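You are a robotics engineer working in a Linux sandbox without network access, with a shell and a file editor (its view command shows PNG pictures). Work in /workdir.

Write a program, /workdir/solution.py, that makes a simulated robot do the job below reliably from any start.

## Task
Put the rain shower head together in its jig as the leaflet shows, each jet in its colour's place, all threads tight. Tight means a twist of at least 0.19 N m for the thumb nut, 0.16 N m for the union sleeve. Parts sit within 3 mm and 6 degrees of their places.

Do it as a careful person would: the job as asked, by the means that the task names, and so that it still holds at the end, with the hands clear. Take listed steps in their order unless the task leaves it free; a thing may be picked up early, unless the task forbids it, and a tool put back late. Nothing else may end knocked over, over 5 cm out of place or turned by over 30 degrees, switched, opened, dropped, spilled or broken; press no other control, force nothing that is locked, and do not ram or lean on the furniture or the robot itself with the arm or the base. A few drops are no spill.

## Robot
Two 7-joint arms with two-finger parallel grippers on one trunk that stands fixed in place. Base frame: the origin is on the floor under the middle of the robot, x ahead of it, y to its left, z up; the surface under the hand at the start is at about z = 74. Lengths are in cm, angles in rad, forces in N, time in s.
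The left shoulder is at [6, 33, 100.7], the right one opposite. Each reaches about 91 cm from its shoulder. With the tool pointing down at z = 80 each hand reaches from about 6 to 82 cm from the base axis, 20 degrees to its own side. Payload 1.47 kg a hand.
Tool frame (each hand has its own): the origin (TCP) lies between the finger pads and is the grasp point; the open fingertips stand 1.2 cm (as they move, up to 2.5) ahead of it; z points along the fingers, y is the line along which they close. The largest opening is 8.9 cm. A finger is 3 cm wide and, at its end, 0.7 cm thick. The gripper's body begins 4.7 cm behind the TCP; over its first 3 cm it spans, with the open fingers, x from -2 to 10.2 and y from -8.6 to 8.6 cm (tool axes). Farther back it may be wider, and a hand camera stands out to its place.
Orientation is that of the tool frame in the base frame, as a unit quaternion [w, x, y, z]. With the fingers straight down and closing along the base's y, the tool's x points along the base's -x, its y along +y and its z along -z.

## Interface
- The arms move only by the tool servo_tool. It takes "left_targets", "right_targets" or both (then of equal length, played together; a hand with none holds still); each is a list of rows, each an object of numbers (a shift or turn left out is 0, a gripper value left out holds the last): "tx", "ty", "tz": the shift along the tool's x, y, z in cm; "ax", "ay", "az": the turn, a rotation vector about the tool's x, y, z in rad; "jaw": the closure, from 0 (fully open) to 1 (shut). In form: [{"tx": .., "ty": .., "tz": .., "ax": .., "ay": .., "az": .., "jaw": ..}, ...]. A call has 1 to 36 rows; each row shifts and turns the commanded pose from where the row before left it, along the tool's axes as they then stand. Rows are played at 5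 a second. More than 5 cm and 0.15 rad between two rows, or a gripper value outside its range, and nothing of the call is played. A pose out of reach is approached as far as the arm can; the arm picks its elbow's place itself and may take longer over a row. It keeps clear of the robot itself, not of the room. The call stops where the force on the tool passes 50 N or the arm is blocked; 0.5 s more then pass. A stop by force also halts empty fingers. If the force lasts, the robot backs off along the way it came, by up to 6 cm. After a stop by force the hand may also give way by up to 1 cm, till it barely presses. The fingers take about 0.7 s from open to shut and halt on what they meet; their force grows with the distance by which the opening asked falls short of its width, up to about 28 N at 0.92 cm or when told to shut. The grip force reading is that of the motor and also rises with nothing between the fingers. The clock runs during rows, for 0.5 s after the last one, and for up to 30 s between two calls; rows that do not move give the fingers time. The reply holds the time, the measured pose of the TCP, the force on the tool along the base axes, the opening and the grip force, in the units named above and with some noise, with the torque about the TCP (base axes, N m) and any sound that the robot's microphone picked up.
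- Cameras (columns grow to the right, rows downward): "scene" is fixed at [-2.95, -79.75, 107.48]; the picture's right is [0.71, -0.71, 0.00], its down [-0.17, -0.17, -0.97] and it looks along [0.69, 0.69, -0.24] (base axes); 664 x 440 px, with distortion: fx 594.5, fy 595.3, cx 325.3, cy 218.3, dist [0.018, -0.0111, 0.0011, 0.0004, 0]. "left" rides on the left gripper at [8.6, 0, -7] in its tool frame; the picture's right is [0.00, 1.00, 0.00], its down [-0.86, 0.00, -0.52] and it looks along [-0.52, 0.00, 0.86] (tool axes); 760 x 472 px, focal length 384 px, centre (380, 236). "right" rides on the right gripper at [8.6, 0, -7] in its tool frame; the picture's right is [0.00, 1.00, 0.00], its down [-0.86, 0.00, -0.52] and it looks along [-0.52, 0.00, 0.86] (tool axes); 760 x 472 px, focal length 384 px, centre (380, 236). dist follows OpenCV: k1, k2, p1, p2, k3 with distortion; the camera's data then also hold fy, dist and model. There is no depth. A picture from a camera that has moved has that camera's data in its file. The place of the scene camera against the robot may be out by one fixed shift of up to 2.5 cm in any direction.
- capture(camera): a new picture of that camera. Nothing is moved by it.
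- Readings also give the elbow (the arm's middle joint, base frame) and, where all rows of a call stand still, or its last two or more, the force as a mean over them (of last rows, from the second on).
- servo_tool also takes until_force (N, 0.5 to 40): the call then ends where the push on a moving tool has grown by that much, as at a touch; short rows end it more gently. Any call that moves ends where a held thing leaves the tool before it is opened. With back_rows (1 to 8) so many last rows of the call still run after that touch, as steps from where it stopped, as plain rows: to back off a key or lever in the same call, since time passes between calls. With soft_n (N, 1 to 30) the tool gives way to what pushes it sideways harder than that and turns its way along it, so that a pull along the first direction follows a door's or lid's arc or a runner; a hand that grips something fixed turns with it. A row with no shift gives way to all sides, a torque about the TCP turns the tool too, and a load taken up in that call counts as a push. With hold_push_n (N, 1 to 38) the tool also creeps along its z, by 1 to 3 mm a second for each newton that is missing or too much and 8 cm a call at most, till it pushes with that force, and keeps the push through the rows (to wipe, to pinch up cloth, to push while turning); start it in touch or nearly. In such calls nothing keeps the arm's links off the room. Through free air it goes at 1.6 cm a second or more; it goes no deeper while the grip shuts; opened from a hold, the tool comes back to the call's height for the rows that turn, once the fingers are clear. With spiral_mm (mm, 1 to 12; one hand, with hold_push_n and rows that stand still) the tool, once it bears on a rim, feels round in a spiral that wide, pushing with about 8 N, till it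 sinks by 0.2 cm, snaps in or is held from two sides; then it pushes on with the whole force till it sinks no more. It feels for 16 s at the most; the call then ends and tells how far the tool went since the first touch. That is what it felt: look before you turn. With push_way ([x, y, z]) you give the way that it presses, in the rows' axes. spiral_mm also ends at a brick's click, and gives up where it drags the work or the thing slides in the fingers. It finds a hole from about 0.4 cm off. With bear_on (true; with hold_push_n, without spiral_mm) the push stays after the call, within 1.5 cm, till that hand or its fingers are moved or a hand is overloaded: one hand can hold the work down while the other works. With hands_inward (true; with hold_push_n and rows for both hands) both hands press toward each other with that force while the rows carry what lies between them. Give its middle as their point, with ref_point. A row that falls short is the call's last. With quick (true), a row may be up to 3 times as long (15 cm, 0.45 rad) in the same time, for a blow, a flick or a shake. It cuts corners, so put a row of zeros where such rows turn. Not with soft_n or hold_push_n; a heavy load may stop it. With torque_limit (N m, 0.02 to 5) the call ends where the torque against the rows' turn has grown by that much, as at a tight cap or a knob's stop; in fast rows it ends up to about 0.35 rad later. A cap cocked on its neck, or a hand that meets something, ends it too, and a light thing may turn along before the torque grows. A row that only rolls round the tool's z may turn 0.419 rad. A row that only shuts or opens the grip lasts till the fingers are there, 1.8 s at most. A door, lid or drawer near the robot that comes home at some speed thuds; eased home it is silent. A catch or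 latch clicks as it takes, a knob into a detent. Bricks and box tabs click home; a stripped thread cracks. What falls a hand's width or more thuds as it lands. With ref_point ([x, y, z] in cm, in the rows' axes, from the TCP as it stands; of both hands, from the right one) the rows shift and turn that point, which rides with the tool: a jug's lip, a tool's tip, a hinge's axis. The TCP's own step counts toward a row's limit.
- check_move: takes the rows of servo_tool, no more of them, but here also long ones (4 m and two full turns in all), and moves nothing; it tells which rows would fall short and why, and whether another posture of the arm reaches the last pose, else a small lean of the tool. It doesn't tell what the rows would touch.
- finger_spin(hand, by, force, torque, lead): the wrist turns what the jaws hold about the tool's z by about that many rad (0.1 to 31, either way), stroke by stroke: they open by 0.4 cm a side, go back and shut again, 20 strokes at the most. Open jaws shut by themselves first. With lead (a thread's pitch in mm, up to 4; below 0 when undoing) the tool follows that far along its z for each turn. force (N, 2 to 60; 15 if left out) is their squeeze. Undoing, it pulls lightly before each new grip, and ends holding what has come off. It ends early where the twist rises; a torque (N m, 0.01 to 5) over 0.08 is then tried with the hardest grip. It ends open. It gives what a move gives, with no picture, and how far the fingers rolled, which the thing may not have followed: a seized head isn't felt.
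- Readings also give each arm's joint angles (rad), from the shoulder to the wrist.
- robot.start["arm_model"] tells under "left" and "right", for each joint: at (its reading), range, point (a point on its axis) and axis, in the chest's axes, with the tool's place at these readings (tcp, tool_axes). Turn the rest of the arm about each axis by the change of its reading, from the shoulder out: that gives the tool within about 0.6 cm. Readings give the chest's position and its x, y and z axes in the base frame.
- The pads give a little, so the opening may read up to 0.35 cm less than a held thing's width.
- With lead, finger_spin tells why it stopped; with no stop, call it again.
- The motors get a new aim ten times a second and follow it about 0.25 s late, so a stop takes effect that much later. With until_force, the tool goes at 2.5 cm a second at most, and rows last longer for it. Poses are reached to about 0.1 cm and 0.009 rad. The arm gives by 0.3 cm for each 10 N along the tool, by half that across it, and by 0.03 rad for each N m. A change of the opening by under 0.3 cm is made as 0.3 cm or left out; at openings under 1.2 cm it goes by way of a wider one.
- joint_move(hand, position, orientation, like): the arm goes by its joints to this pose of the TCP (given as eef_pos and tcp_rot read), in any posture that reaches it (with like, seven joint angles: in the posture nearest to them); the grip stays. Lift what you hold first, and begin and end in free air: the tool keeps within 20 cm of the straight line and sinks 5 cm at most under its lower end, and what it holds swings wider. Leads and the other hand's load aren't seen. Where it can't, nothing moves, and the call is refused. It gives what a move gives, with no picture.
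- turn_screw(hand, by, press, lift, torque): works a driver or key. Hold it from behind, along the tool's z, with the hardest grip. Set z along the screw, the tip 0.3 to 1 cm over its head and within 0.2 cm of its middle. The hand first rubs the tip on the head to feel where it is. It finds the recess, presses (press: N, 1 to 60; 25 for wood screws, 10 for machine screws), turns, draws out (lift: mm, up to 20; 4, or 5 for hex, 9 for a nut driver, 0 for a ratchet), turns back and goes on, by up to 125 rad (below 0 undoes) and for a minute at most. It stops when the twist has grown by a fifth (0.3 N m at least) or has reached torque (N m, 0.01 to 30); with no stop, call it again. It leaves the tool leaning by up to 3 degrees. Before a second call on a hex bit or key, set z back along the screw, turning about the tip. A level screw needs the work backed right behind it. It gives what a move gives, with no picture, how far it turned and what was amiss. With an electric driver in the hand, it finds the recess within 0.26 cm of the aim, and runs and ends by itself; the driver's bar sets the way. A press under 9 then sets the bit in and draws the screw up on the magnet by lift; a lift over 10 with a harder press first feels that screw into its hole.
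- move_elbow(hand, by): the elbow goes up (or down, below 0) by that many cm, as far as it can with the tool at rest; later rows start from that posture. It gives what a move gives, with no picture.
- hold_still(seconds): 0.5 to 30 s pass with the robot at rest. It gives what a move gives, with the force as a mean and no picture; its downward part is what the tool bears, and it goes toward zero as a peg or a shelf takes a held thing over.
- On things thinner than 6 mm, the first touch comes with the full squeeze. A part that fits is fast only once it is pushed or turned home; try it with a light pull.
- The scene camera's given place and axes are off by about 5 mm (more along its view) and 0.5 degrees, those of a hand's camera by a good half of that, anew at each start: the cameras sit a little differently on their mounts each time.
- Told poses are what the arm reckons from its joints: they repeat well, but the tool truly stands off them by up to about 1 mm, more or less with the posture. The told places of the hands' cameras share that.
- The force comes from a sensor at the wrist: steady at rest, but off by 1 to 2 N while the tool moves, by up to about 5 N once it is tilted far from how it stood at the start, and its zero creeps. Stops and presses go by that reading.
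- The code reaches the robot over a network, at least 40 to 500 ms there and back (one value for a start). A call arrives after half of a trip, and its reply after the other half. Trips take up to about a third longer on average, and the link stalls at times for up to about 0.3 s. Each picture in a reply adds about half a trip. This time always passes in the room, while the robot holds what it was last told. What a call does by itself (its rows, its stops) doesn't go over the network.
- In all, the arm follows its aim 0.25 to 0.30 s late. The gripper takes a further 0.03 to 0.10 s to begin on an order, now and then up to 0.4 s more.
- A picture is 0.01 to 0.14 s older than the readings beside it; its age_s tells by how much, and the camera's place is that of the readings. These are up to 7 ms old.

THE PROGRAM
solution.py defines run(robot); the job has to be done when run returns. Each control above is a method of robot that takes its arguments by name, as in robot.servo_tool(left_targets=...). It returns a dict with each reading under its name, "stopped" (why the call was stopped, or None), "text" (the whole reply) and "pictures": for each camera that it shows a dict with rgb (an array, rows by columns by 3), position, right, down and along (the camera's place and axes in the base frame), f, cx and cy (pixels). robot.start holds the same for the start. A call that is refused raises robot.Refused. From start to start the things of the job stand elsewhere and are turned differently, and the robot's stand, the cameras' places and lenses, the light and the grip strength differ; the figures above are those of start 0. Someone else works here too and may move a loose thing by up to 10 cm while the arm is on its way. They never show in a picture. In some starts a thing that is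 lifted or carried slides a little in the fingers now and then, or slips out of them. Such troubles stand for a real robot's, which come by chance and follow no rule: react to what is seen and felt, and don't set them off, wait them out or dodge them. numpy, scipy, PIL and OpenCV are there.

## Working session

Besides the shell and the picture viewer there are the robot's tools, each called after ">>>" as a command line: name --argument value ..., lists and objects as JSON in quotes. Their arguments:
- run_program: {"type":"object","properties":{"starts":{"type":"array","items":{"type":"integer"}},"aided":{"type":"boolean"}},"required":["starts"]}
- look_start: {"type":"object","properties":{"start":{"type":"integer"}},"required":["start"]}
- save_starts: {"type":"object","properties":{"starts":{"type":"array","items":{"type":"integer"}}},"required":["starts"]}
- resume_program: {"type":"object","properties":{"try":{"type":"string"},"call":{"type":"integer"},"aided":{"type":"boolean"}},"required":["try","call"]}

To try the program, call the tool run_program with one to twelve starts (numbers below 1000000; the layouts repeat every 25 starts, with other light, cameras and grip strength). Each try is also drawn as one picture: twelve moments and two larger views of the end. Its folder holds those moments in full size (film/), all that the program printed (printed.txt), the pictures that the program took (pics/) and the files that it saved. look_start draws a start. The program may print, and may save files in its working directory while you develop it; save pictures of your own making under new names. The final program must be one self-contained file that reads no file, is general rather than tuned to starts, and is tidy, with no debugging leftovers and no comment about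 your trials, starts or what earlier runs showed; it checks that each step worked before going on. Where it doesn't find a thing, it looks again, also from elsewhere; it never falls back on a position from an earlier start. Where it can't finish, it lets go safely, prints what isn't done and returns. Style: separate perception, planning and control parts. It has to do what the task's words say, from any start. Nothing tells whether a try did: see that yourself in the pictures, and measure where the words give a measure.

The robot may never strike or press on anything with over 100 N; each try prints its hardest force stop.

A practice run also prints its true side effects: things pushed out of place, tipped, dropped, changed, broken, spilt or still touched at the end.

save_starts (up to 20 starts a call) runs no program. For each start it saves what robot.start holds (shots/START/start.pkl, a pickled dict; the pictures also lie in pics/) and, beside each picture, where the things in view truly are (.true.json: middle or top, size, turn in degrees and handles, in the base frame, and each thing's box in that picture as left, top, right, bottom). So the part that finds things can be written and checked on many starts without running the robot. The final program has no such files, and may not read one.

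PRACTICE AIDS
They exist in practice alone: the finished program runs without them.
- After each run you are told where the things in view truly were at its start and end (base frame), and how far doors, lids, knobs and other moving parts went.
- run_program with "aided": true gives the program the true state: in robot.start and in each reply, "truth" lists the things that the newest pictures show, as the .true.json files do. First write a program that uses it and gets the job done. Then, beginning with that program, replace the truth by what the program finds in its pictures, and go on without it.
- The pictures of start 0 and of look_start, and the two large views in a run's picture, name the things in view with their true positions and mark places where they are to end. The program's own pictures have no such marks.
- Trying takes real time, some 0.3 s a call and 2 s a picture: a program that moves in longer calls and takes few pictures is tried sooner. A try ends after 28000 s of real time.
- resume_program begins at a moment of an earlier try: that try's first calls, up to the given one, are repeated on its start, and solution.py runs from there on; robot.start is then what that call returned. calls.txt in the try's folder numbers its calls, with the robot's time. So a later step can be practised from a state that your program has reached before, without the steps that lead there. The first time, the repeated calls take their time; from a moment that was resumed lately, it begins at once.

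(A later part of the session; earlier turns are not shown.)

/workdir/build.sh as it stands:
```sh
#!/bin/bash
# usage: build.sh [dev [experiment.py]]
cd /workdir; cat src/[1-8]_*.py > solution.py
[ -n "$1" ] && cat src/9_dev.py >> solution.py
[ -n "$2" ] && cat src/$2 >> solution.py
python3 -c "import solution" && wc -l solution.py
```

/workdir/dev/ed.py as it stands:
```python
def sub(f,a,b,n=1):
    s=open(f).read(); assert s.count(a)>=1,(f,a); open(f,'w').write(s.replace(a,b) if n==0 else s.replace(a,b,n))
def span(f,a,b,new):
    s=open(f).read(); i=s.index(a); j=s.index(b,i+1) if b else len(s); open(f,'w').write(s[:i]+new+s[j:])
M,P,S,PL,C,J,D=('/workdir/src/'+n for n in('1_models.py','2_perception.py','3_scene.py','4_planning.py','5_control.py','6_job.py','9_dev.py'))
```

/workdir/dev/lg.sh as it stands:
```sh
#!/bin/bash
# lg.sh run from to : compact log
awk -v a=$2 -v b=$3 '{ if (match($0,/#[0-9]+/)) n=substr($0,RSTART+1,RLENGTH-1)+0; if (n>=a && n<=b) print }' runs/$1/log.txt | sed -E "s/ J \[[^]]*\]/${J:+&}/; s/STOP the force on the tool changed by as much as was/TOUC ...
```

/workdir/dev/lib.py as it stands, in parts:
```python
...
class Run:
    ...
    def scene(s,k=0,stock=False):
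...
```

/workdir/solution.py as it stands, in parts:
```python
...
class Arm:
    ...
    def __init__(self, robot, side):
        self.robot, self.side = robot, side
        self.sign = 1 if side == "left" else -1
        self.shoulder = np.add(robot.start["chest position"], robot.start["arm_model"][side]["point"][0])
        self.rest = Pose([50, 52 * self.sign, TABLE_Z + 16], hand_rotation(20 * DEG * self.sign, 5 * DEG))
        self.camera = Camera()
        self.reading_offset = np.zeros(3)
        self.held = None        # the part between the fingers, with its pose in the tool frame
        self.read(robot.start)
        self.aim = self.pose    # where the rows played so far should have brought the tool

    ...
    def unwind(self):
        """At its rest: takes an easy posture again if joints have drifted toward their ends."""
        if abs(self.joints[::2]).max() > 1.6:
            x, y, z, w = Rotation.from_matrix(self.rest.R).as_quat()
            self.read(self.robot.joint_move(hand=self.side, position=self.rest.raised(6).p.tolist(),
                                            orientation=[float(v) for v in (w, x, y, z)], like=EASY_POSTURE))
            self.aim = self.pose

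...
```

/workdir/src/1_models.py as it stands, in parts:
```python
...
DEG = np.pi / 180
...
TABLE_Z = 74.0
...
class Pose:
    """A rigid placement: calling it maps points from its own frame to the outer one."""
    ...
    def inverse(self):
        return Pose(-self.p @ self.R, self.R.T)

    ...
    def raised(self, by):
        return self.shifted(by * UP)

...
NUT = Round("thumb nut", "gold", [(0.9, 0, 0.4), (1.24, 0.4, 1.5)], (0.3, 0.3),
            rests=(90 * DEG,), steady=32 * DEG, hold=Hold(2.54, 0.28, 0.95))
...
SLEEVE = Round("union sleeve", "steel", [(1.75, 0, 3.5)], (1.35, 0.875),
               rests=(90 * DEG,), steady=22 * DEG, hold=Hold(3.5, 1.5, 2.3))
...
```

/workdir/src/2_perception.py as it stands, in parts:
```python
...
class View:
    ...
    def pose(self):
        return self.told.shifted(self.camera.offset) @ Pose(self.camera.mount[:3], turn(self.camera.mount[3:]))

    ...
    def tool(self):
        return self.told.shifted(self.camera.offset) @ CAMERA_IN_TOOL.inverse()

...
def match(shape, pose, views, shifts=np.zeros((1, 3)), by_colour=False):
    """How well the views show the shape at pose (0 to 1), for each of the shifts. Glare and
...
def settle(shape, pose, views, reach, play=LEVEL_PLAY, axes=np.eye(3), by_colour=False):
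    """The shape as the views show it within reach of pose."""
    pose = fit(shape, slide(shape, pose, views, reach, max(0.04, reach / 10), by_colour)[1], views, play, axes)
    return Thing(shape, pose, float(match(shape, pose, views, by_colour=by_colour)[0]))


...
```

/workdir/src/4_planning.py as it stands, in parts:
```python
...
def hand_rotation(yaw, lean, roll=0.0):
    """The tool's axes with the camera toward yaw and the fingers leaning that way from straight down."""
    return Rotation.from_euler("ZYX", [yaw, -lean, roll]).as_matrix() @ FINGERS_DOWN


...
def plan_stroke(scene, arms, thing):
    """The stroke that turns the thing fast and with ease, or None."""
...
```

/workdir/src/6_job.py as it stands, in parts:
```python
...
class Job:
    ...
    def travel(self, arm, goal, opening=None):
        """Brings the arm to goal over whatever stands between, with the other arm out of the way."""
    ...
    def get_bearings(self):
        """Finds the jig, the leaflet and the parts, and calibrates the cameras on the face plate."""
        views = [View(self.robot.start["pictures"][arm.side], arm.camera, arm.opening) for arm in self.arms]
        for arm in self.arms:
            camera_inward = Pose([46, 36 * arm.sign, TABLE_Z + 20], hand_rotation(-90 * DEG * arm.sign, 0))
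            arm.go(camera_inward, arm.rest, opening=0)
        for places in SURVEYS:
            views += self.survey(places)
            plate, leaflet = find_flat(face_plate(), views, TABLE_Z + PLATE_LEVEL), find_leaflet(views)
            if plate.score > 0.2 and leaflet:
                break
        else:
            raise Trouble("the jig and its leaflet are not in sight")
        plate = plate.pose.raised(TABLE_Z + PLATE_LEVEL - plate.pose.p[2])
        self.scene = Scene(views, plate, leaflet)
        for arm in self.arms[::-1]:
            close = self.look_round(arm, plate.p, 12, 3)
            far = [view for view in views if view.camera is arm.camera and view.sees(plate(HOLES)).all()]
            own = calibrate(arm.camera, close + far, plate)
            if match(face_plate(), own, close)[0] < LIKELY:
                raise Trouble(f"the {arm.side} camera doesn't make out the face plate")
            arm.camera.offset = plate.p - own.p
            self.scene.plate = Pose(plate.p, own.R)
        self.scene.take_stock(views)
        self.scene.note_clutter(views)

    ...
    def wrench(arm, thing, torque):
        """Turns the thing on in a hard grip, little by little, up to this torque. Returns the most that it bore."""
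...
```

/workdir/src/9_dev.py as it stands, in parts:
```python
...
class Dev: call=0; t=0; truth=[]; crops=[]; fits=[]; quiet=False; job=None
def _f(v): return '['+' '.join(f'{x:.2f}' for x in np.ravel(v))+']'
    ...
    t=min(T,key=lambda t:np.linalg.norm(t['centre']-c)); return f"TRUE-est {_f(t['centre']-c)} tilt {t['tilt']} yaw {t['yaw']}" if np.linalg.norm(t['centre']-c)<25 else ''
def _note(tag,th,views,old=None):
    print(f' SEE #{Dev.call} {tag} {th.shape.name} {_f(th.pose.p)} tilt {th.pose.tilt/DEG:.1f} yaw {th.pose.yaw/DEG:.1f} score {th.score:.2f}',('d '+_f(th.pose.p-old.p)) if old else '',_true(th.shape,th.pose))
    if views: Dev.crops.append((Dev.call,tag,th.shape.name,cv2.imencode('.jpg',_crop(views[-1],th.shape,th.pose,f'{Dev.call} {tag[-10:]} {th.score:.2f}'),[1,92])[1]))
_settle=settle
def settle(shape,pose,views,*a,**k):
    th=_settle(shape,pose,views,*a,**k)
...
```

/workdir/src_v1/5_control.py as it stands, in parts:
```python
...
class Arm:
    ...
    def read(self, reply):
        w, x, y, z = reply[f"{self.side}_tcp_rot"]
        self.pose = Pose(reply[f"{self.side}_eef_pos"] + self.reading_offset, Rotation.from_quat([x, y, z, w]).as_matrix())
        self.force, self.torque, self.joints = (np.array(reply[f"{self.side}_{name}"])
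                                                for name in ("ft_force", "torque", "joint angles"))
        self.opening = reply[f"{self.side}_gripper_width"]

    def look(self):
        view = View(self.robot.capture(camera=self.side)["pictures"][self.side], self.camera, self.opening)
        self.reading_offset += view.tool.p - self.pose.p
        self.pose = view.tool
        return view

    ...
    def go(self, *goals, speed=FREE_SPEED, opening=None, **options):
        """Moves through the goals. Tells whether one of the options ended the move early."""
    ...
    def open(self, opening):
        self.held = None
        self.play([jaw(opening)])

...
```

```bash
cd /workdir && cut -c1-330 runs/016_start100/log.txt | grep -v '^left_\|^right_'
```

```text
  #1 6.6  r n29  [50.02 -52.04 90.02] [-20   5] F [-0.2 -0.3  0.7] Tz 0.01 w 0.0 23.2 J [-1.   0.1  0.6  2.2 -0.   0.8 -0. ]   
  #2 8.0  r n2  [49.99 -52.01 89.94] [-67   3] F [-0.3  0.3 -0.2] Tz 0.0 w 0.0 23.2 J [-0.9  0.1  0.5  2.2 -0.   0.8  0.8]   
None
  #3 9.4  r n2 {'quick': True, 'torque_limit': 0.1} [49.99 -52.06 90.01] [-20   5] F [-0.3  0.   0.1] Tz 0.01 w 0.0 22.8 J [-0.9  0.1  0.5  2.2 -0.   0.8 -0. ]   
None
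  #4 11.3  r n3 {'torque_limit': 0.1} [49.95 -52.01 89.99] [-20   5] F [0.  0.2 0.3] Tz 0.01 w 2.66 0.0 J [-0.9  0.1  0.5  2.2 -0.   0.8 -0. ]   
None
  #5 16.1  r n0 {'hand': 'right', 'position': [50.0, -52.0, 96.0]} [49.99 -52.02 95.94] [-20   5] F [-0.5  0.1  0. ] Tz 0.0 w 2.66 0.2 J [ 2.3  0.  -2.8  2.1  0.   1.  -0.1]   
t: 16.1
  #6 20.3  r n0 {'hand': 'right', 'position': [50.0, -52.0, 96.0]} [50.01 -52.03 95.96] [-20   5] F [-0.4  0.   0.4] Tz 0.0 w 2.66 0.2 J [ 2.3  0.  -2.7  2.1  0.   1.  -0.1]   
t: 20.3
  #7 22.5  r n9  [73.58 -57.42 95.32] [-20   5] F [ 0.  -0.4  0.4] Tz 0.0 w 2.66 0.1 J [ 2.7 -1.1 -2.6  0.4 -0.5  1.6  0.1]   ['right hand out of reach, approached as far as the arm can: row 6 (row 6: the arm is stretched; short by 2.1 cm and 0.0 rad)']
the right arm fell short of its aim
  #8 24.9  r n7  [50.02 -51.98 89.96] [-20   5] F [-0.3 -0.1  0.1] Tz 0.01 w 2.66 0.0 J [ 1.5 -0.2 -1.9  2.2 -0.2  0.8  0.1]   
  #9 31.6  l n29  [50.07 52.09 89.95] [20  5] F [-0.3 -0.4 -0.1] Tz -0.02 w 0.0 22.7 J [ 0.   0.1 -0.5  2.2  0.   0.8 -0.1]   
  #10 33.0  l n2  [50.07 51.96 89.91] [-27   3] F [0.1 0.  0. ] Tz -0.02 w 0.0 22.7 J [ 0.   0.1 -0.4  2.2  0.   0.8 -0.9]   
None
  #11 34.3  l n2 {'quick': True, 'torque_limit': 0.1} [50.04 52.02 89.95] [20  5] F [ 0.1 -0.1  0.1] Tz 0.0 w 0.0 22.5 J [ 0.   0.1 -0.4  2.2  0.1  0.8 -0.1]   
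None
  #12 36.4  l n3 {'torque_limit': 0.1} [49.99 51.98 89.97] [20  5] F [-0.1 -0.3 -0.2] Tz -0.01 w 2.66 0.0 J [ 0.   0.1 -0.4  2.2  0.   0.8 -0.1]   
None
  #13 40.0  l n0 {'hand': 'left', 'position': [50.0, 52.0, 96.0]} [50.02 51.98 95.96] [20  5] F [ 0.  -0.2 -0.3] Tz 0.0 w 2.66 0.0 J [ 1.9  0.  -2.3  2.1  0.   1.  -0.1]   
t: 40.0
  #14 43.7  l n0 {'hand': 'left', 'position': [50.0, 52.0, 96.0]} [50.05 51.97 95.98] [20  5] F [ 0.2 -0.7 -0.2] Tz 0.0 w 2.66 0.0 J [-0.2 -0.  -0.2  2.1 -0.   1.  -0.1]   
t: 43.7
  #15 46.0  l n9  [73.55 57.53 95.27] [20  5] F [-0.1  0.  -0.5] Tz -0.02 w 2.66 0.1 J [-0.3  1.1 -0.2  0.4  0.2  1.5 -0. ]   ['left hand out of reach, approached as far as the arm can: row 6 (row 6: the arm is stretched; short by 2.1 cm and 0.0 rad)']
the left arm fell short of its aim
  #16 48.5  l n7  [49.94 52.05 90.05] [20  5] F [ 0.  -0.4  0.1] Tz -0.01 w 2.66 0.0 J [-0.1  0.1 -0.4  2.2  0.   0.8 -0.1]   
  #17 49.8 let_go r n1  [50.04 -51.96 89.99] [-20   5] F [-0.2 -0.2  0.4] Tz 0.0 w 3.6 0.0 J [ 1.5 -0.2 -1.9  2.2 -0.2  0.8  0.1]   
  #18 51.2 let_go r n1  [50.05 -51.95 89.99] [-20   5] F [0.2 0.3 0.4] Tz 0.0 w 3.6 0.0 J [ 1.5 -0.2 -1.9  2.2 -0.2  0.8  0.1]   
  #19 54.4 let_go r n0 {'hand': 'right', 'position': [50.0, -52.0, 96.0]} [50.02 -52.01 96.00] [-20   5] F [-0.3 -0.1  0.5] Tz 0.0 w 3.6 0.0 J [-0.3 -0.  -0.1  2.1  0.   1.  -0.1]   
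  #20 55.8 let_go l n1  [49.98 52.05 90.03] [20  5] F [ 0.  -0.4 -0.1] Tz -0.01 w 3.6 0.1 J [-0.1  0.1 -0.4  2.2  0.   0.8 -0.1]   
  #21 56.9 let_go l n1  [49.98 52.06 90.03] [20  5] F [ 0.  -0.3  0. ] Tz -0.01 w 3.6 0.2 J [-0.1  0.1 -0.4  2.2  0.   0.8 -0.1]   
real 40.69818925857544 cpu 0.481160474
```

```bash
cd /workdir && python3 - <<'E'
exec(open('/workdir/dev/ed.py').read())
sub(C,'Pose([50, 52 * self.sign, TABLE_Z + 16], hand_rotation(20 * DEG * self.sign, 5 * DEG))','Pose([59, 56 * self.sign, TABLE_Z + 16], hand_rotation(20 * DEG * self.sign, 0))')
sub(C,'self.rest.raised(6)','self.rest.raised(3)')
sub(J,'Pose([46, 36 * arm.sign, TABLE_Z + 20]','Pose([56, 40 * arm.sign, TABLE_Z + 20]')
sub(D,'''def _note(tag,th,views,old=None):
''','''def _note(tag,th,views,old=None):
    if views and ('pick' in tag or 'check_hold' in tag):
        for t in Dev.truth:
            if t['name']==th.shape.name and np.linalg.norm(t['centre']-th.middle)<3: tag+=' inhand'+_f(views[0].tool.inverse()(np.array(t['centre'])))
''')
sub(D,"f'{Dev.call} {tag[-10:]} {th.score:.2f}'","f'{Dev.call} {tag.split()[0][-10:]} {th.score:.2f}'")
E
cat > src/x3.py <<'E'
_jrun=Job.run
def _jr(s):
    seats=[x for x in s.to_do if x.torque]
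    _jrun(s)
    print('RECHECK')
    things=[t for t in s.scene.built if t.shape in (NUT,SLEEVE)]
    for k in (1,4):
        th=things[k]; st=plan_stroke(s.scene,s.arms,th); arm=st.arm; w=th.shape.hold.width; yaw=(st.first+st.last)/2
        s.travel(arm,st.pose(th,yaw).raised(4.5),w+0.9); th.pose=settle(th.shape,th.pose,[arm.look()],0.5).pose
        arm.go(st.pose(th,yaw),speed=0.5,until_force=5); print('bore',s.wrench(arm,th,0.17))
        arm.go(arm.aim.raised(4.5)); settle(th.shape,th.pose,[arm.look()],0.5)
Job.run=_jr
ATTEMPTS=4
E
./build.sh dev x3.py
```

```text
1670 solution.py
```

>>> run_program --starts '[0,101,103,104,105,106,107,108]' --aided true

```text
start 0: the program ran to its end; ended at 1500 s after 637 calls; force stops 0; side effects: none; picture: runs/017_start0/film.png
truly, at the start (base frame, cm): rain jet middle [47.2, 32.6, 75.0], turned -116.0 degrees; mist jet middle [47.0, 2.6, 75.0], turned 56.0 degrees; rain jet middle [52.9, -0.2, 75.0], turned -140.0 degrees; mist jet middle [52.8, 6.8, 75.0], turned 92.0 degrees; massage jet middle [46.2, 20.0, 75.0], turned 33.0 degrees; mist jet middle [52.0, 18.3, 75.0], turned -176.0 degrees; rain jet middle [56.9, 29.4, 75.0], turned -160.0 degrees; mist jet middle [60.8, 42.0, 75.0], turned -113.0 degrees; rain jet middle [53.3, 23.7, 75.0], turned 150.0 degrees; seal frame middle [67.2, -24.9, 74.8], turned -94.0 degrees; back cover middle [69.6, 21.3, 75.9], turned 93.0 degrees; flow limiter middle [49.1, -43.5, 74.8], turned -130.0 degrees; ball joint middle [79.3, -22.9, 76.3], turned -105.0 degrees; inlet filter middle [57.2, -54.3, 75.0], turned -144.0 degrees; thumb nut middle [45.3, -36.3, 74.8], turned -9.0 degrees; thumb nut middle [48.5, -30.9, 74.8], turned -112.0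 degrees
truly, at the end (base frame, cm): back cover middle [66.7, -3.0, 77.4], turned 90.0 degrees; ball joint middle [66.6, -3.0, 82.0], turned -89.0 degrees; inlet filter middle [66.6, -3.0, 84.2], turned -83.0 degrees; thumb nut middle [60.4, -9.3, 77.6], turned -166.0 degrees; thumb nut middle [60.4, 3.3, 77.6], turned 103.0 degrees; thumb nut middle [73.0, 3.3, 77.6], turned 152.0 degrees; thumb nut middle [73.0, -9.3, 77.6], turned 82.0 degrees; union sleeve middle [66.7, -3.0, 80.3], turned 178.0 degrees; shower face middle [66.7, -3.0, 76.1], turned -90.0 degrees; shower head leaflet middle [94.2, -7.7, 87.3], turned -92.0 degrees
CRASH
left 0 real 2347

start 101: the program ran to its end; ended at 1971 s after 694 calls; force stops 0; side effects: none; picture: runs/017_start101/film.png
truly, at the start (base frame, cm): rain jet middle [74.2, 5.6, 75.0], turned -93.0 degrees; mist jet middle [54.8, 30.8, 75.0], turned 106.0 degrees; rain jet middle [44.8, -39.4, 75.0], turned -173.0 degrees; mist jet middle [45.7, 10.8, 75.0], turned -46.0 degrees; massage jet middle [52.4, 23.3, 75.0], turned 102.0 degrees; mist jet middle [52.3, -14.0, 75.0], turned -163.0 degrees; rain jet middle [46.2, -9.6, 75.0], turned 66.0 degrees; mist jet middle [46.4, 19.2, 75.0], turned -10.0 degrees; rain jet middle [48.6, -21.5, 75.0], turned 92.0 degrees; seal frame middle [65.4, -28.6, 74.8], turned -170.0 degrees; back cover middle [67.1, 19.8, 75.9], turned -83.0 degrees; flow limiter middle [53.3, -56.8, 74.8], turned -138.0 degrees; ball joint middle [53.4, -37.9, 76.3], turned 135.0 degrees; inlet filter middle [78.2, -26.4, 75.0], turned 31.0 degrees; thumb nut middle [65.4, -41.5, 74.8], turned -166.0 degrees; thumb nut middle [50.7, -27.9, 74.8], turned 4.0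 degrees
truly, at the end (base frame, cm): seal frame middle [66.7, -7.9, 75.8], turned 180.0 degrees; back cover middle [66.6, -7.8, 77.4], turned -90.0 degrees; flow limiter middle [53.3, -56.8, 74.8], turned -138.0 degrees; ball joint middle [53.4, -37.9, 76.3], turned 135.0 degrees; inlet filter middle [78.2, -26.4, 75.0], turned 31.0 degrees; thumb nut middle [60.4, -14.2, 77.6], turned 42.0 degrees; thumb nut middle [60.4, -1.6, 77.6], turned -122.0 degrees; thumb nut middle [73.0, -1.6, 77.6], turned -25.0 degrees; thumb nut middle [73.0, -14.2, 77.6], turned 85.0 degrees; union sleeve middle [85.8, -40.2, 75.8], turned -106.0 degrees; fittings block middle [65.8, -49.0, 74.8], turned -90.0 degrees
left 5 real 3299

start 103: the program ran to its end; ended at 972 s after 558 calls; force stops 0; side effects: none; picture: runs/017_start103/film.png
truly, at the start (base frame, cm): rain jet middle [49.9, 25.9, 75.0], turned 66.0 degrees; mist jet middle [49.8, 32.6, 75.0], turned -87.0 degrees; rain jet middle [43.5, -5.2, 75.0], turned 165.0 degrees; mist jet middle [46.3, 4.6, 75.0], turned -82.0 degrees; massage jet middle [46.9, 13.7, 75.0], turned -37.0 degrees; mist jet middle [47.6, 20.0, 75.0], turned -96.0 degrees; rain jet middle [55.7, 44.6, 75.0], turned 17.0 degrees; mist jet middle [40.9, 29.5, 75.0], turned 50.0 degrees; rain jet middle [58.0, -12.0, 75.0], turned -170.0 degrees; seal frame middle [62.9, -26.4, 74.8], turned -95.0 degrees; back cover middle [63.5, 25.6, 75.9], turned 84.0 degrees; flow limiter middle [50.7, -18.6, 74.8], turned -171.0 degrees; ball joint middle [66.3, -50.3, 75.0], turned 176.0 degrees; inlet filter middle [42.0, -31.4, 75.0], turned -110.0 degrees; thumb nut middle [69.4, -13.7, 74.8], turned 147.0 degrees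; thumb nut middle [48.6, -6.4, 74.8], turned -48.0 degrees
truly, at the end (base frame, cm): seal frame middle [61.8, 1.9, 75.8], turned -90.0 degrees; back cover middle [61.8, 2.0, 77.6], turned 89.0 degrees; flow limiter middle [50.7, -18.6, 74.8], turned -171.0 degrees; ball joint middle [66.3, -50.3, 75.0], turned 176.0 degrees; inlet filter middle [42.0, -31.4, 75.0], turned -110.0 degrees; thumb nut middle [54.1, -5.3, 78.0], turned 143.0 degrees; thumb nut middle [68.2, 8.3, 77.7], turned 16.0 degrees; thumb nut middle [55.6, 8.3, 77.7], turned -148.0 degrees; thumb nut middle [57.0, -3.4, 78.3], turned -57.0 degrees; union sleeve middle [49.5, -36.7, 75.8], turned 114.0 degrees; fittings block middle [67.4, -42.4, 74.8], turned -101.0 degrees
left 6 real 1314

start 104: the program ran to its end; ended at 1064 s after 598 calls; force stops 0; side effects: none; picture: runs/017_start104/film.png
truly, at the start (base frame, cm): rain jet middle [46.0, 46.1, 75.0], turned -19.0 degrees; mist jet middle [55.1, 14.1, 75.0], turned 160.0 degrees; rain jet middle [39.4, -21.6, 75.0], turned 85.0 degrees; mist jet middle [49.3, -7.8, 75.0], turned 45.0 degrees; massage jet middle [44.4, 39.8, 75.0], turned 59.0 degrees; mist jet middle [41.4, 13.2, 75.0], turned 174.0 degrees; rain jet middle [67.5, 11.7, 75.0], turned 167.0 degrees; mist jet middle [48.5, 24.8, 75.0], turned 45.0 degrees; rain jet middle [47.8, 18.6, 75.0], turned 162.0 degrees; seal frame middle [59.7, -24.2, 74.8], turned 177.0 degrees; back cover middle [65.1, 28.8, 75.9], turned -21.0 degrees; flow limiter middle [65.4, -57.8, 74.8], turned 37.0 degrees; ball joint middle [44.3, -49.7, 76.3], turned -120.0 degrees; inlet filter middle [75.9, -16.0, 75.0], turned 113.0 degrees; thumb nut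 middle [46.5, -44.1, 74.8], turned -107.0 degrees; thumb nut middle [47.6, -26.3, 74.8], turned -21.0 degrees
truly, at the end (base frame, cm): back cover middle [61.7, -3.1, 77.4], turned -90.0 degrees; ball joint middle [61.8, -3.0, 82.0], turned -60.0 degrees; inlet filter middle [61.8, -3.0, 84.2], turned 112.0 degrees; thumb nut middle [68.0, -9.4, 77.6], turned 103.0 degrees; thumb nut middle [68.1, 3.2, 77.6], turned -173.0 degrees; thumb nut middle [55.4, -9.3, 77.6], turned 23.0 degrees; thumb nut middle [55.5, 3.3, 77.6], turned -161.0 degrees; union sleeve middle [61.7, -3.1, 80.3], turned -44.0 degrees; shower face middle [61.8, -3.1, 76.1], turned -90.0 degrees; shower head leaflet middle [91.9, -8.8, 87.3], turned -94.0 degrees
CRASH
left 0 real 1588

start 105: the program ran to its end; ended at 1306 s after 609 calls; force stops 0; side effects: none; picture: runs/017_start105/film.png
truly, at the start (base frame, cm): rain jet middle [50.1, 32.4, 75.0], turned -2.0 degrees; mist jet middle [54.6, 6.2, 75.0], turned 14.0 degrees; rain jet middle [70.2, 5.8, 75.0], turned 153.0 degrees; mist jet middle [46.8, -15.4, 75.0], turned -61.0 degrees; massage jet middle [52.2, 23.9, 75.0], turned 0.0 degrees; mist jet middle [76.5, 7.7, 75.0], turned 76.0 degrees; rain jet middle [67.3, 22.9, 75.0], turned 146.0 degrees; mist jet middle [59.2, 17.2, 75.0], turned -145.0 degrees; rain jet middle [48.1, 4.9, 75.0], turned -172.0 degrees; seal frame middle [68.2, -31.9, 74.8], turned -10.0 degrees; back cover middle [81.5, 23.8, 75.9], turned 9.0 degrees; flow limiter middle [88.1, -46.0, 74.8], turned 124.0 degrees; ball joint middle [71.3, -56.9, 76.3], turned 135.0 degrees; inlet filter middle [48.4, -39.4, 75.0], turned 180.0 degrees; thumb nut middle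 [50.4, -8.8, 74.8], turned -167.0 degrees; thumb nut middle [45.6, -2.7, 74.8], turned -28.0 degrees
truly, at the end (base frame, cm): back cover middle [66.6, -8.1, 77.4], turned 0.0 degrees; ball joint middle [66.7, -8.1, 82.0], turned 165.0 degrees; inlet filter middle [66.8, -8.1, 84.2], turned -144.0 degrees; thumb nut middle [60.4, -1.7, 77.6], turned 64.0 degrees; thumb nut middle [73.0, -1.8, 77.6], turned -82.0 degrees; thumb nut middle [73.0, -14.4, 77.6], turned 178.0 degrees; thumb nut middle [60.4, -14.3, 77.6], turned 11.0 degrees; union sleeve middle [66.6, -8.1, 80.3], turned 11.0 degrees; shower face middle [66.7, -8.1, 76.1], turned -90.0 degrees; shower head leaflet middle [93.9, -12.6, 87.3], turned -90.0 degrees
CRASH
left 0 real 2224

start 106: the program ran to its end; ended at 893 s after 492 calls; force stops 0; side effects: none; picture: runs/017_start106/film.png
truly, at the start (base frame, cm): rain jet middle [53.5, 29.8, 75.0], turned 147.0 degrees; mist jet middle [63.5, 35.5, 75.0], turned -23.0 degrees; rain jet middle [59.7, 24.1, 75.0], turned -68.0 degrees; mist jet middle [53.9, -12.3, 75.0], turned -38.0 degrees; massage jet middle [68.7, 24.5, 75.0], turned 78.0 degrees; mist jet middle [59.7, 30.0, 75.0], turned 20.0 degrees; rain jet middle [60.0, 51.9, 75.0], turned -151.0 degrees; mist jet middle [66.3, 49.2, 75.0], turned -129.0 degrees; rain jet middle [56.3, 14.8, 75.0], turned 84.0 degrees; seal frame middle [70.6, -15.4, 74.8], turned -115.0 degrees; back cover middle [79.4, 41.2, 75.9], turned 8.0 degrees; flow limiter middle [56.3, -30.1, 74.8], turned -47.0 degrees; ball joint middle [83.7, -7.3, 76.3], turned 11.0 degrees; inlet filter middle [85.0, -12.7, 75.0], turned 46.0 degrees; thumb nut middle [54.4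, 8.3, 74.8], turned 85.0 degrees; thumb nut middle [55.0, 2.4, 74.8], turned -44.0 degrees
truly, at the end (base frame, cm): rain jet middle [67.5, 11.1, 75.5], turned 142.0 degrees; mist jet middle [75.9, 6.9, 75.5], turned -52.0 degrees; rain jet middle [75.9, 2.6, 75.5], turned -84.0 degrees; mist jet middle [71.7, 2.7, 75.5], turned -37.0 degrees; massage jet middle [71.7, 6.9, 75.5], turned 63.0 degrees; mist jet middle [67.5, 6.9, 75.5], turned -7.0 degrees; rain jet middle [75.9, 11.0, 75.5], turned -128.0 degrees; mist jet middle [71.7, 11.1, 75.8], turned -171.0 degrees; rain jet middle [67.5, 2.6, 75.5], turned 117.0 degrees; seal frame middle [71.3, 6.8, 76.1], turned -90.0 degrees; back cover middle [59.9, 32.0, 75.9], turned 14.0 degrees; flow limiter middle [56.3, -30.1, 74.8], turned -47.0 degrees; ball joint middle [83.7, -7.3, 76.3], turned 11.0 degrees; inlet filter middle [85.0, -12.7, 75.0], turned 46.0 degrees; thumb nut middle [54.4, 8.3, 74.8], turned 85.0 degrees; thumb nut middle [55.0, 2.4, 74.8], turned -44.0 degrees
left 9 real 1341

start 107: the program ran to its end; ended at 1282 s after 679 calls; force stops 0; side effects: none; picture: runs/017_start107/film.png
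truly, at the start (base frame, cm): rain jet middle [45.2, 27.0, 75.0], turned -144.0 degrees; mist jet middle [51.6, 40.8, 75.0], turned 87.0 degrees; rain jet middle [49.5, -27.8, 75.0], turned -142.0 degrees; mist jet middle [43.6, 39.6, 75.0], turned -12.0 degrees; massage jet middle [50.1, 5.0, 75.0], turned 22.0 degrees; mist jet middle [38.2, 40.1, 75.0], turned 158.0 degrees; rain jet middle [45.5, 34.4, 75.0], turned 93.0 degrees; mist jet middle [43.8, 10.8, 75.0], turned -86.0 degrees; rain jet middle [56.2, 18.1, 75.0], turned 103.0 degrees; seal frame middle [62.6, -18.1, 74.8], turned 16.0 degrees; back cover middle [65.4, 39.3, 75.9], turned -171.0 degrees; flow limiter middle [47.6, -7.3, 74.8], turned 24.0 degrees; ball joint middle [55.9, -5.2, 76.3], turned -30.0 degrees; inlet filter middle [44.1, -23.2, 75.0], turned 139.0 degrees; thumb nut middle [43.9, 20.5, 74.8], turned 3.0 degrees; thumb nut middle [44.1, -38.9, 74.8], turned 26.0 degrees
truly, at the end (base frame, cm): back cover middle [61.6, 6.9, 77.5], turned -180.0 degrees; ball joint middle [61.7, 6.9, 82.1], turned -31.0 degrees; inlet filter middle [61.7, 6.9, 84.3], turned 153.0 degrees; thumb nut middle [68.0, 13.3, 77.7], turned -31.0 degrees; thumb nut middle [68.0, 0.8, 77.6], turned 29.0 degrees; thumb nut middle [55.4, 13.3, 77.7], turned -178.0 degrees; thumb nut middle [55.4, 0.7, 77.6], turned -40.0 degrees; union sleeve middle [61.6, 6.9, 80.4], turned 113.0 degrees; shower face middle [61.7, 7.0, 76.1], turned -90.0 degrees; shower head leaflet middle [90.4, -2.5, 87.3], turned -87.0 degrees
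CRASH
left 0 real 1989

start 108: the program ran to its end; ended at 410 s after 214 calls; force stops 0; side effects: none; picture: runs/017_start108/film.png
truly, at the start (base frame, cm): rain jet middle [70.1, 22.4, 75.0], turned -77.0 degrees; mist jet middle [49.8, 38.1, 75.0], turned 0.0 degrees; rain jet middle [47.4, -1.1, 75.0], turned 157.0 degrees; mist jet middle [45.0, -9.6, 75.0], turned -144.0 degrees; massage jet middle [52.9, 16.0, 75.0], turned -53.0 degrees; mist jet middle [51.1, 10.2, 75.0], turned 125.0 degrees; rain jet middle [58.1, 36.4, 75.0], turned -36.0 degrees; mist jet middle [78.1, 15.4, 75.0], turned -146.0 degrees; rain jet middle [53.0, -11.6, 75.0], turned 36.0 degrees; seal frame middle [64.6, -24.9, 74.8], turned -73.0 degrees; back cover middle [75.2, 35.5, 75.9], turned -95.0 degrees; flow limiter middle [48.3, -26.4, 74.8], turned -109.0 degrees; ball joint middle [44.2, -42.6, 76.3], turned -172.0 degrees; inlet filter middle [47.0, -21.1, 75.0], turned -176.0 degrees; thumb nut middle [43.5, -38.3, 74.8], turned -121.0 degrees; thumb nut middle [45.2, 10.3, 74.8], turned 111.0 degrees
truly, at the end (base frame, cm): rain jet middle [62.5, 6.2, 75.5], turned -99.0 degrees; mist jet middle [66.8, 6.2, 75.5], turned -32.0 degrees; rain jet middle [71.1, -2.2, 75.5], turned 172.0 degrees; mist jet middle [58.5, -5.3, 76.5], turned -120.0 degrees; massage jet middle [66.7, 2.0, 75.5], turned -65.0 degrees; mist jet middle [62.6, 2.0, 75.5], turned 112.0 degrees; rain jet middle [71.0, 6.2, 75.5], turned 6.0 degrees; mist jet middle [70.9, 2.0, 75.5], turned -160.0 degrees; rain jet middle [53.0, -11.6, 75.0], turned 36.0 degrees; seal frame middle [64.6, -24.9, 74.8], turned -73.0 degrees; back cover middle [75.2, 35.5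, 75.9], turned -95.0 degrees; flow limiter middle [48.3, -26.4, 74.8], turned -109.0 degrees; ball joint middle [44.2, -42.6, 76.3], turned -172.0 degrees; inlet filter middle [47.0, -21.1, 75.0], turned -176.0 degrees; thumb nut middle [43.5, -38.3, 74.8], turned -121.0 degrees; thumb nut middle [45.2, 10.3, 74.8], turned 111.0 degrees
left 12 real 491
```

```bash
cd /workdir; cat > dev/ev.sh <<'E'
#!/bin/bash
# events of a batch
for d in runs/$1*; do echo "== $d $(grep -c fitted $d/log.txt) fitted"; awk '{ if (match($0,/#[0-9]+/)) n=substr($0,RSTART,RLENGTH); if ($0 ~ /HEARD/) print n, substr($0,index($0,"HEARD"),40); else if ($0 ~ /STOCK/ && s++) print n, $0; else if ($0 ~ /^turned/) t=t" "int($2); else if ($0 !~ /^ / && $0 !~ /fitted|^real|^Trace/) print n, substr($0,1,110) } END {print "turned" t}' $d/log.txt | tr '\n' ';' | sed 's/  */ /g; s/STOCK missing/S/g'; echo; done
E
chmod +x dev/ev.sh; dev/ev.sh 017; tail -12 runs/017_start0/log.txt | cut -c1-200
```

```text
== runs/017_start0 19 fitted
#243 back cover: it slipped out of the left hand;#250 S [] cpu 0.9;#634 RECHECK;#637 IndexError: list index out of range;turned 38 41 42 42 19;
== runs/017_start101 14 fitted
#216 seal frame: it slipped out of the right hand;#223 S [] cpu 0.6;#327 thumb nut: row 2 steps farther than a row can; nothing moved;#363 thumb nut: row 2 steps farther than a row can; nothing moved;#497 thumb nut: it slipped out of the right hand;#504 S [] cpu 0.1;#513 S [] cpu 0.2;#521 thumb nut: it slipped out of the right hand;#528 S [] cpu 0.1;#587 thumb nut: it slipped out of the right hand;#612 thumb nut: it slipped out of the right hand;#645 thumb nut: it slipped out of the right hand;#684 thumb nut: it slipped out of the right hand;#688 Stopped: gave up on the thumb nut. Not done: thumb nut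, flow limiter, ball joint, union sleeve, inlet filter.;turned 8 41 42;
== runs/017_start103 13 fitted
#364 thumb nut: it slipped out of the right hand;#371 S [] cpu 0.2;#413 thumb nut: it doesn't go in;#452 S [('thumb nut', 1)] cpu 0.4;#470 S [('thumb nut', 1)] cpu 1.8;#492 S [('thumb nut', 1)] cpu 2.6;#492 thumb nut: it isn't in its seat;#506 S [('thumb nut', 1)] cpu 0.5;#523 S [('thumb nut', 1)] cpu 1.8;#545 S [('thumb nut', 1)] cpu 2.3;#545 thumb nut: there is no way to grip it;#550 thumb nut: there is no way to grip it;#554 Stopped: gave up on the thumb nut. Not done: thumb nut, thumb nut, flow limiter, ball joint, union sleeve, inl;turned 37 38;
== runs/017_start104 19 fitted
#595 RECHECK;#598 IndexError: list index out of range;turned 42 42 41 41 18;
== runs/017_start105 19 fitted
#319 thumb nut: it slipped out of the right hand;#606 RECHECK;#609 IndexError: list index out of range;turned 8 41 41 42 18;
== runs/017_start106 10 fitted
#241 back cover: it slipped out of the left hand;#248 S [] cpu 0.9;#292 back cover: it doesn't go in;#304 S [] cpu 1.0;#351 back cover: it doesn't go in;#363 S [] cpu 0.8;#377 S [] cpu 0.8;#419 back cover: it doesn't go in;#431 S [] cpu 1.0;#474 back cover: it doesn't go in;#486 S [] cpu 1.0;#488 Stopped: gave up on the back cover. Not done: back cover, thumb nut, thumb nut, thumb nut, thumb nut, flow lim;turned;
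== runs/017_start107 19 fitted
#50 rain jet: it slipped out of the left hand;#57 S [] cpu 0.1;#676 RECHECK;#679 IndexError: list index out of range;turned 32 32 39 36 18;
== runs/017_start108 7 fitted
#187 mist jet: it slipped out of the right hand;#194 S [] cpu 8.3;#194 mist jet: there is no way to grip it;#198 mist jet: there is no way to grip it;#202 mist jet: there is no way to grip it;#206 mist jet: there is no way to grip it;#210 Stopped: gave up on the mist jet. Not done: mist jet, rain jet, seal frame, back cover, thumb nut, thumb nut, ;turned;
    ~~~~~~~^^
  File "solution.py", line 1666, in _jr
    s.travel(arm,st.pose(th,yaw).raised(4.5),w+0.9); th.pose=settle(th.shape,th.pose,[arm.look()],0.5).pose
                                                             ~~~~~~^^^^^^^^^^^^^^^^^^^^^^^^^^^^^^^^^^^
  File "solution.py", line 1624, in settle
    _note(_who(),th,views,pose); Dev.fits.append((Dev.call,_who(),shape.name,pose.p,pose.R,th.pose.p,th.pose.R,[v.tag for v in views],a))
    ~~~~~^^^^^^^^^^^^^^^^^^^^^^
  File "solution.py", line 1619, in _note
    if views: Dev.crops.append((Dev.call,tag,th.shape.name,cv2.imencode('.jpg',_crop(views[-1],th.shape,th.pose,f'{Dev.call} {tag.split()[0][-10:]} {th.score:.2f}'),[1,92])[1]))
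                                                                                                                              ~~~~~~~~~~~^^^
IndexError: list index out of range
real 2347.1132357120514 cpu 26.703709117
```

```bash
cd /workdir && sed -i "s/tag.split()\[0\]\[-10:\]/tag.split(\" \")[0][-10:]/" src/9_dev.py; grep -h -B2 'slipped' runs/017*/log.txt | grep -v tighten | grep '#' | sed -E "s/ J \[[^]]*\]//; s/ +/ /g" | cut -c1-150; dev/lg.sh 017_start101 574 612
```

```text
 SEE #242 pick inhand[-0.18 -0.15 2.52] back cover [69.32 21.29 73.98] tilt 0.0 yaw 3.4 score 0.91 d [0.01 -0.00 -0.01] TRUE-est [0.28 0.02 1.25] tilt
 #243 447.7 insert/travel l n15 [67.91 9.13 84.26] [-28 10] F [ 0.2 0.7 -0.1] Tz -0.01 w 0.0 21.1 STOP the held thing left the tool; the commanded pos
 SEE #215 pick inhand[-0.60 7.25 2.51] seal frame [65.70 -28.55 73.96] tilt 1.1 yaw 10.2 score 0.84 d [0.02 -0.03 -0.00] TRUE-est [-0.30 -0.05 0.04] t
 #216 439.3 lay_seal/travel r n14 [65.05 -15.92 83.07] [ 7 10] F [ 0. -0.1 0.2] Tz 0.01 w 0.0 20.3 STOP the held thing left the tool; the commanded po
 SEE #496 pick thumb nut [68.85 -56.19 73.99] tilt 0.0 yaw 0.0 score 0.84 d [0.00 0.01 -0.00] 
 #497 1191.7 insert/travel r n20 [69.73 -36.25 82.76] [-8 10] F [-1. -0.6 0.5] Tz 0.02 w 0.0 20.3 STOP the held thing left the tool; the commanded pos
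 SEE #520 pick thumb nut [75.55 -41.34 74.01] tilt 1.1 yaw -0.0 score 0.59 d [0.07 0.00 0.00] 
 #521 1244.7 insert/travel r n15 [72.50 -24.15 82.97] [10 10] F [-0.6 -1. 0.8] Tz 0.02 w 0.0 20.4 STOP the held thing left the tool; the commanded pos
 SEE #363 pick inhand[-0.08 -0.20 1.96] thumb nut [69.57 -13.90 73.98] tilt 0.5 yaw 0.0 score 0.90 d [0.04 -0.02 -0.00] TRUE-est [-0.17 0.20 0.07] til
 #364 633.3 insert/travel r n12 [69.44 -13.75 81.95] [16 0] F [-0.8 1. 0. ] Tz -0.01 w 0.0 22.8 STOP the held thing left the tool; the commanded pose 
 SEE #240 pick inhand[-0.92 0.04 2.39] back cover [79.53 41.16 74.00] tilt 0.0 yaw 7.7 score 0.81 d [-0.02 -0.06 -0.01] TRUE-est [-0.13 0.04 1.23] til
 #241 383.7 insert/travel l n18 [76.59 28.53 84.10] [-10 20] F [0.2 0.3 0.3] Tz -0.03 w 0.0 17.7 STOP the held thing left the tool; the commanded pose
 SEE #49 pick inhand[0.08 0.66 2.56] rain jet [45.50 34.89 73.99] tilt 0.7 yaw -0.0 score 0.54 d [-0.01 -0.07 -0.00] TRUE-est [0.00 -0.59 -0.02] tilt 
 #50 104.4 insert/travel l n17 [64.46 11.47 81.33] [15 0] F [ 0. -0.2 0.2] Tz -0.01 w 1.01 0.1 STOP the held thing left the tool; the commanded pose 
 SEE #186 pick inhand[-0.05 0.08 2.57] mist jet [44.94 -9.53 73.99] tilt 0.3 yaw 0.0 score 0.41 d [0.04 -0.03 -0.00] TRUE-est [-0.04 -0.07 -0.01] tilt
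 #187 358.5 insert/travel r n15 [63.42 -3.44 83.65] [30 0] F [ 0.5 0.2 -0.3] Tz -0.01 w 0.99 0.0 STOP the held thing left the tool; the commanded pose
 #574 1432.9 tighten r n20 [73.06 -13.98 80.03] [85 12] F [-1.3 -0.3 0.6] Tz -0.03 w 3.44 0.1 
 #575 1438.1 tighten r n20 {tl=0.1} [73.17 -14.08 80.12] [-55 13] F [3.4 -4.2 3.3] Tz 0.05 w 2.33 12.1 
 #576 1443.8 tighten r n20 [72.89 -13.88 80.04] [85 12] F [-1. -0.1 0.9] Tz -0.03 w 3.44 0.1 
 #577 1449.0 tighten r n20 {tl=0.1} [73.14 -14.07 80.17] [-55 13] F [2.9 -3.9 2.7] Tz 0.04 w 2.33 12.2 
 #578 1454.6 tighten r n20 [72.92 -14.04 80.00] [85 12] F [-0.7 -0.4 1.] Tz -0.01 w 3.44 0.0 
 #579 1460.2 tighten r n20 {tl=0.1} [73.14 -14.05 80.12] [-55 12] F [2.3 -3.1 3.5] Tz 0.05 w 2.33 12.2 
 #580 1466.0 tighten r n20 [72.90 -14.05 80.07] [85 12] F [-0.9 -0.7 0.8] Tz -0.03 w 3.44 0.1 
 #581 1471.2 tighten r n20 {tl=0.1} [73.08 -13.98 80.17] [-55 12] F [4.4 -3.2 1.9] Tz 0.05 w 2.33 12.0 
 #582 1476.8 tighten r n20 [72.85 -14.09 80.11] [85 12] F [-0.9 -0.7 1.1] Tz -0.02 w 3.44 0.0 
 #583 1482.1 tighten r n20 {tl=0.1} [72.93 -13.70 80.40] [-55 13] F [-1.7 -1.9 6.3] Tz 0.04 w 1.89 2.4 
 #584 1487.7 tighten r n20 [72.75 -14.04 79.99] [85 12] F [-1.4 -0.7 0.2] Tz -0.04 w 3.41 0.3 
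 #585 1493.4 tighten r n20 {tl=0.1} [72.84 -13.55 80.32] [-55 12] F [-0.5 0.4 6.1] Tz 0.06 w 1.92 0.4 
 #586 1499.1 tighten r n20 [72.73 -13.99 80.00] [85 12] F [-0.5 -0.2 0.8] Tz -0.02 w 3.41 0.5 
 #587 1502.3 tighten r n20 {tl=0.1} [72.98 -14.16 80.53] [38 13] F [-0.9 -1. 1.1] Tz -0.01 w 1.89 0.1 STOP the held thing left the tool; the commanded pose 
thumb nut: it slipped out of the right hand
 #588 1503.7 let_go r n1 [72.98 -14.16 80.53] [38 12] F [-0.9 -0.3 0.7] Tz 0.0 w 2.76 0.0 
 #589 1507.6 let_go r n14 [58.97 -56.07 89.92] [-20 0] F [-1.1 -0.4 0.6] Tz 0.01 w 2.76 0.0 
 #590 1509.0 let_go l n1 [58.98 56.01 89.97] [20 0] F [1.1 -1.2 0.3] Tz -0.04 w 6.17 0.0 
 #591 1510.4 let_go l n2 [58.98 56.01 89.97] [20 0] F [1.1 -1.3 0.3] Tz -0.04 w 6.17 0.0 
 #592 1515.1 tighten/travel r n17 [73.77 -14.20 84.57] [86 12] F [-1.1 -0.6 0.7] Tz -0.02 w 3.47 0.1 
 #593 1516.3 tighten r n1 [73.76 -14.21 84.58] [86 12] F [-1. -0.5 0.8] Tz -0.02 w 3.47 0.1 
 SEE #594 tighten thumb nut [73.29 -13.77 77.45] score 0.50 d [-0.55 0.28 -0.00] TRUE-est [-12.89 -0.43 -0.60] tilt 0 yaw 42.0
 #595 1520.3 tighten r n11 {uf=5} [73.28 -13.86 80.14] [86 12] F [-1.3 -0.1 0.9] Tz -0.03 w 3.47 0.1 
 #596 1525.9 tighten r n20 {tl=0.1} [73.42 -14.29 80.18] [-55 13] F [0.7 -6.7 2.5] Tz 0.05 w 2.33 11.6 
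 #597 1532.4 tighten r n20 [73.28 -14.01 80.25] [85 12] F [-1. -0.5 0.6] Tz -0.03 w 3.47 0.1 
 #598 1537.6 tighten r n20 {tl=0.1} [73.31 -14.17 80.25] [-55 13] F [-1.1 -5. 3.2] Tz 0.04 w 2.33 11.8 
 #599 1544.0 tighten r n20 [73.16 -13.90 80.17] [86 12] F [-1.3 -0.4 0.5] Tz -0.03 w 3.44 0.0 
 #600 1549.2 tighten r n20 {tl=0.1} [73.30 -14.16 80.20] [-55 12] F [0. -5.8 2.8] Tz 0.04 w 2.33 12.0 
 #601 1554.9 tighten r n20 [73.21 -13.96 80.19] [86 12] F [-1.1 -0.3 0.6] Tz -0.03 w 3.44 0.0 
 #602 1560.5 tighten r n20 {tl=0.1} [73.25 -14.08 80.18] [-55 13] F [0. -6. 3.9] Tz 0.05 w 2.33 12.1 
 #603 1566.2 tighten r n20 [73.17 -13.95 80.21] [85 12] F [-1.1 -0.2 1.1] Tz -0.02 w 3.44 0.1 
 #604 1571.4 tighten r n20 {tl=0.1} [73.27 -14.14 80.21] [-55 12] F [2.2 -5.3 2.1] Tz 0.05 w 2.33 12.6 
 #605 1577.1 tighten r n20 [73.16 -13.90 80.22] [85 12] F [-0.8 -0.4 0.8] Tz -0.02 w 3.44 0.1 
 #606 1582.3 tighten r n20 {tl=0.1} [73.18 -14.04 80.18] [-55 13] F [2.1 -4.4 3.5] Tz 0.05 w 2.33 12.0 
 #607 1587.9 tighten r n20 [73.12 -13.95 80.23] [86 12] F [-1.2 -0.1 0.8] Tz -0.03 w 3.44 0.1 
 #608 1593.2 tighten r n20 {tl=0.1} [73.17 -14.02 80.21] [-55 13] F [2. -4.1 3.3] Tz 0.04 w 2.33 12.7 
 #609 1599.2 tighten r n20 [72.95 -13.90 80.24] [85 12] F [-1. -0.4 1.] Tz -0.02 w 3.44 0.1 
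 #610 1604.4 tighten r n20 {tl=0.1} [73.19 -14.05 80.25] [-55 13] F [0.6 -4.5 3.4] Tz 0.06 w 2.33 12.2 
 #611 1610.0 tighten r n20 [73.06 -14.00 80.24] [85 12] F [-1.3 -0.3 0.6] Tz -0.04 w 3.44 0.0 
 #612 1616.3 tighten r n20 {tl=0.1} [72.97 -13.55 80.42] [-55 13] F [-1.2 -0.4 1.7] Tz 0.04 w 1.8 1.1 STOP the held thing left the tool; the commanded pose 
thumb nut: it slipped out of the right hand
```

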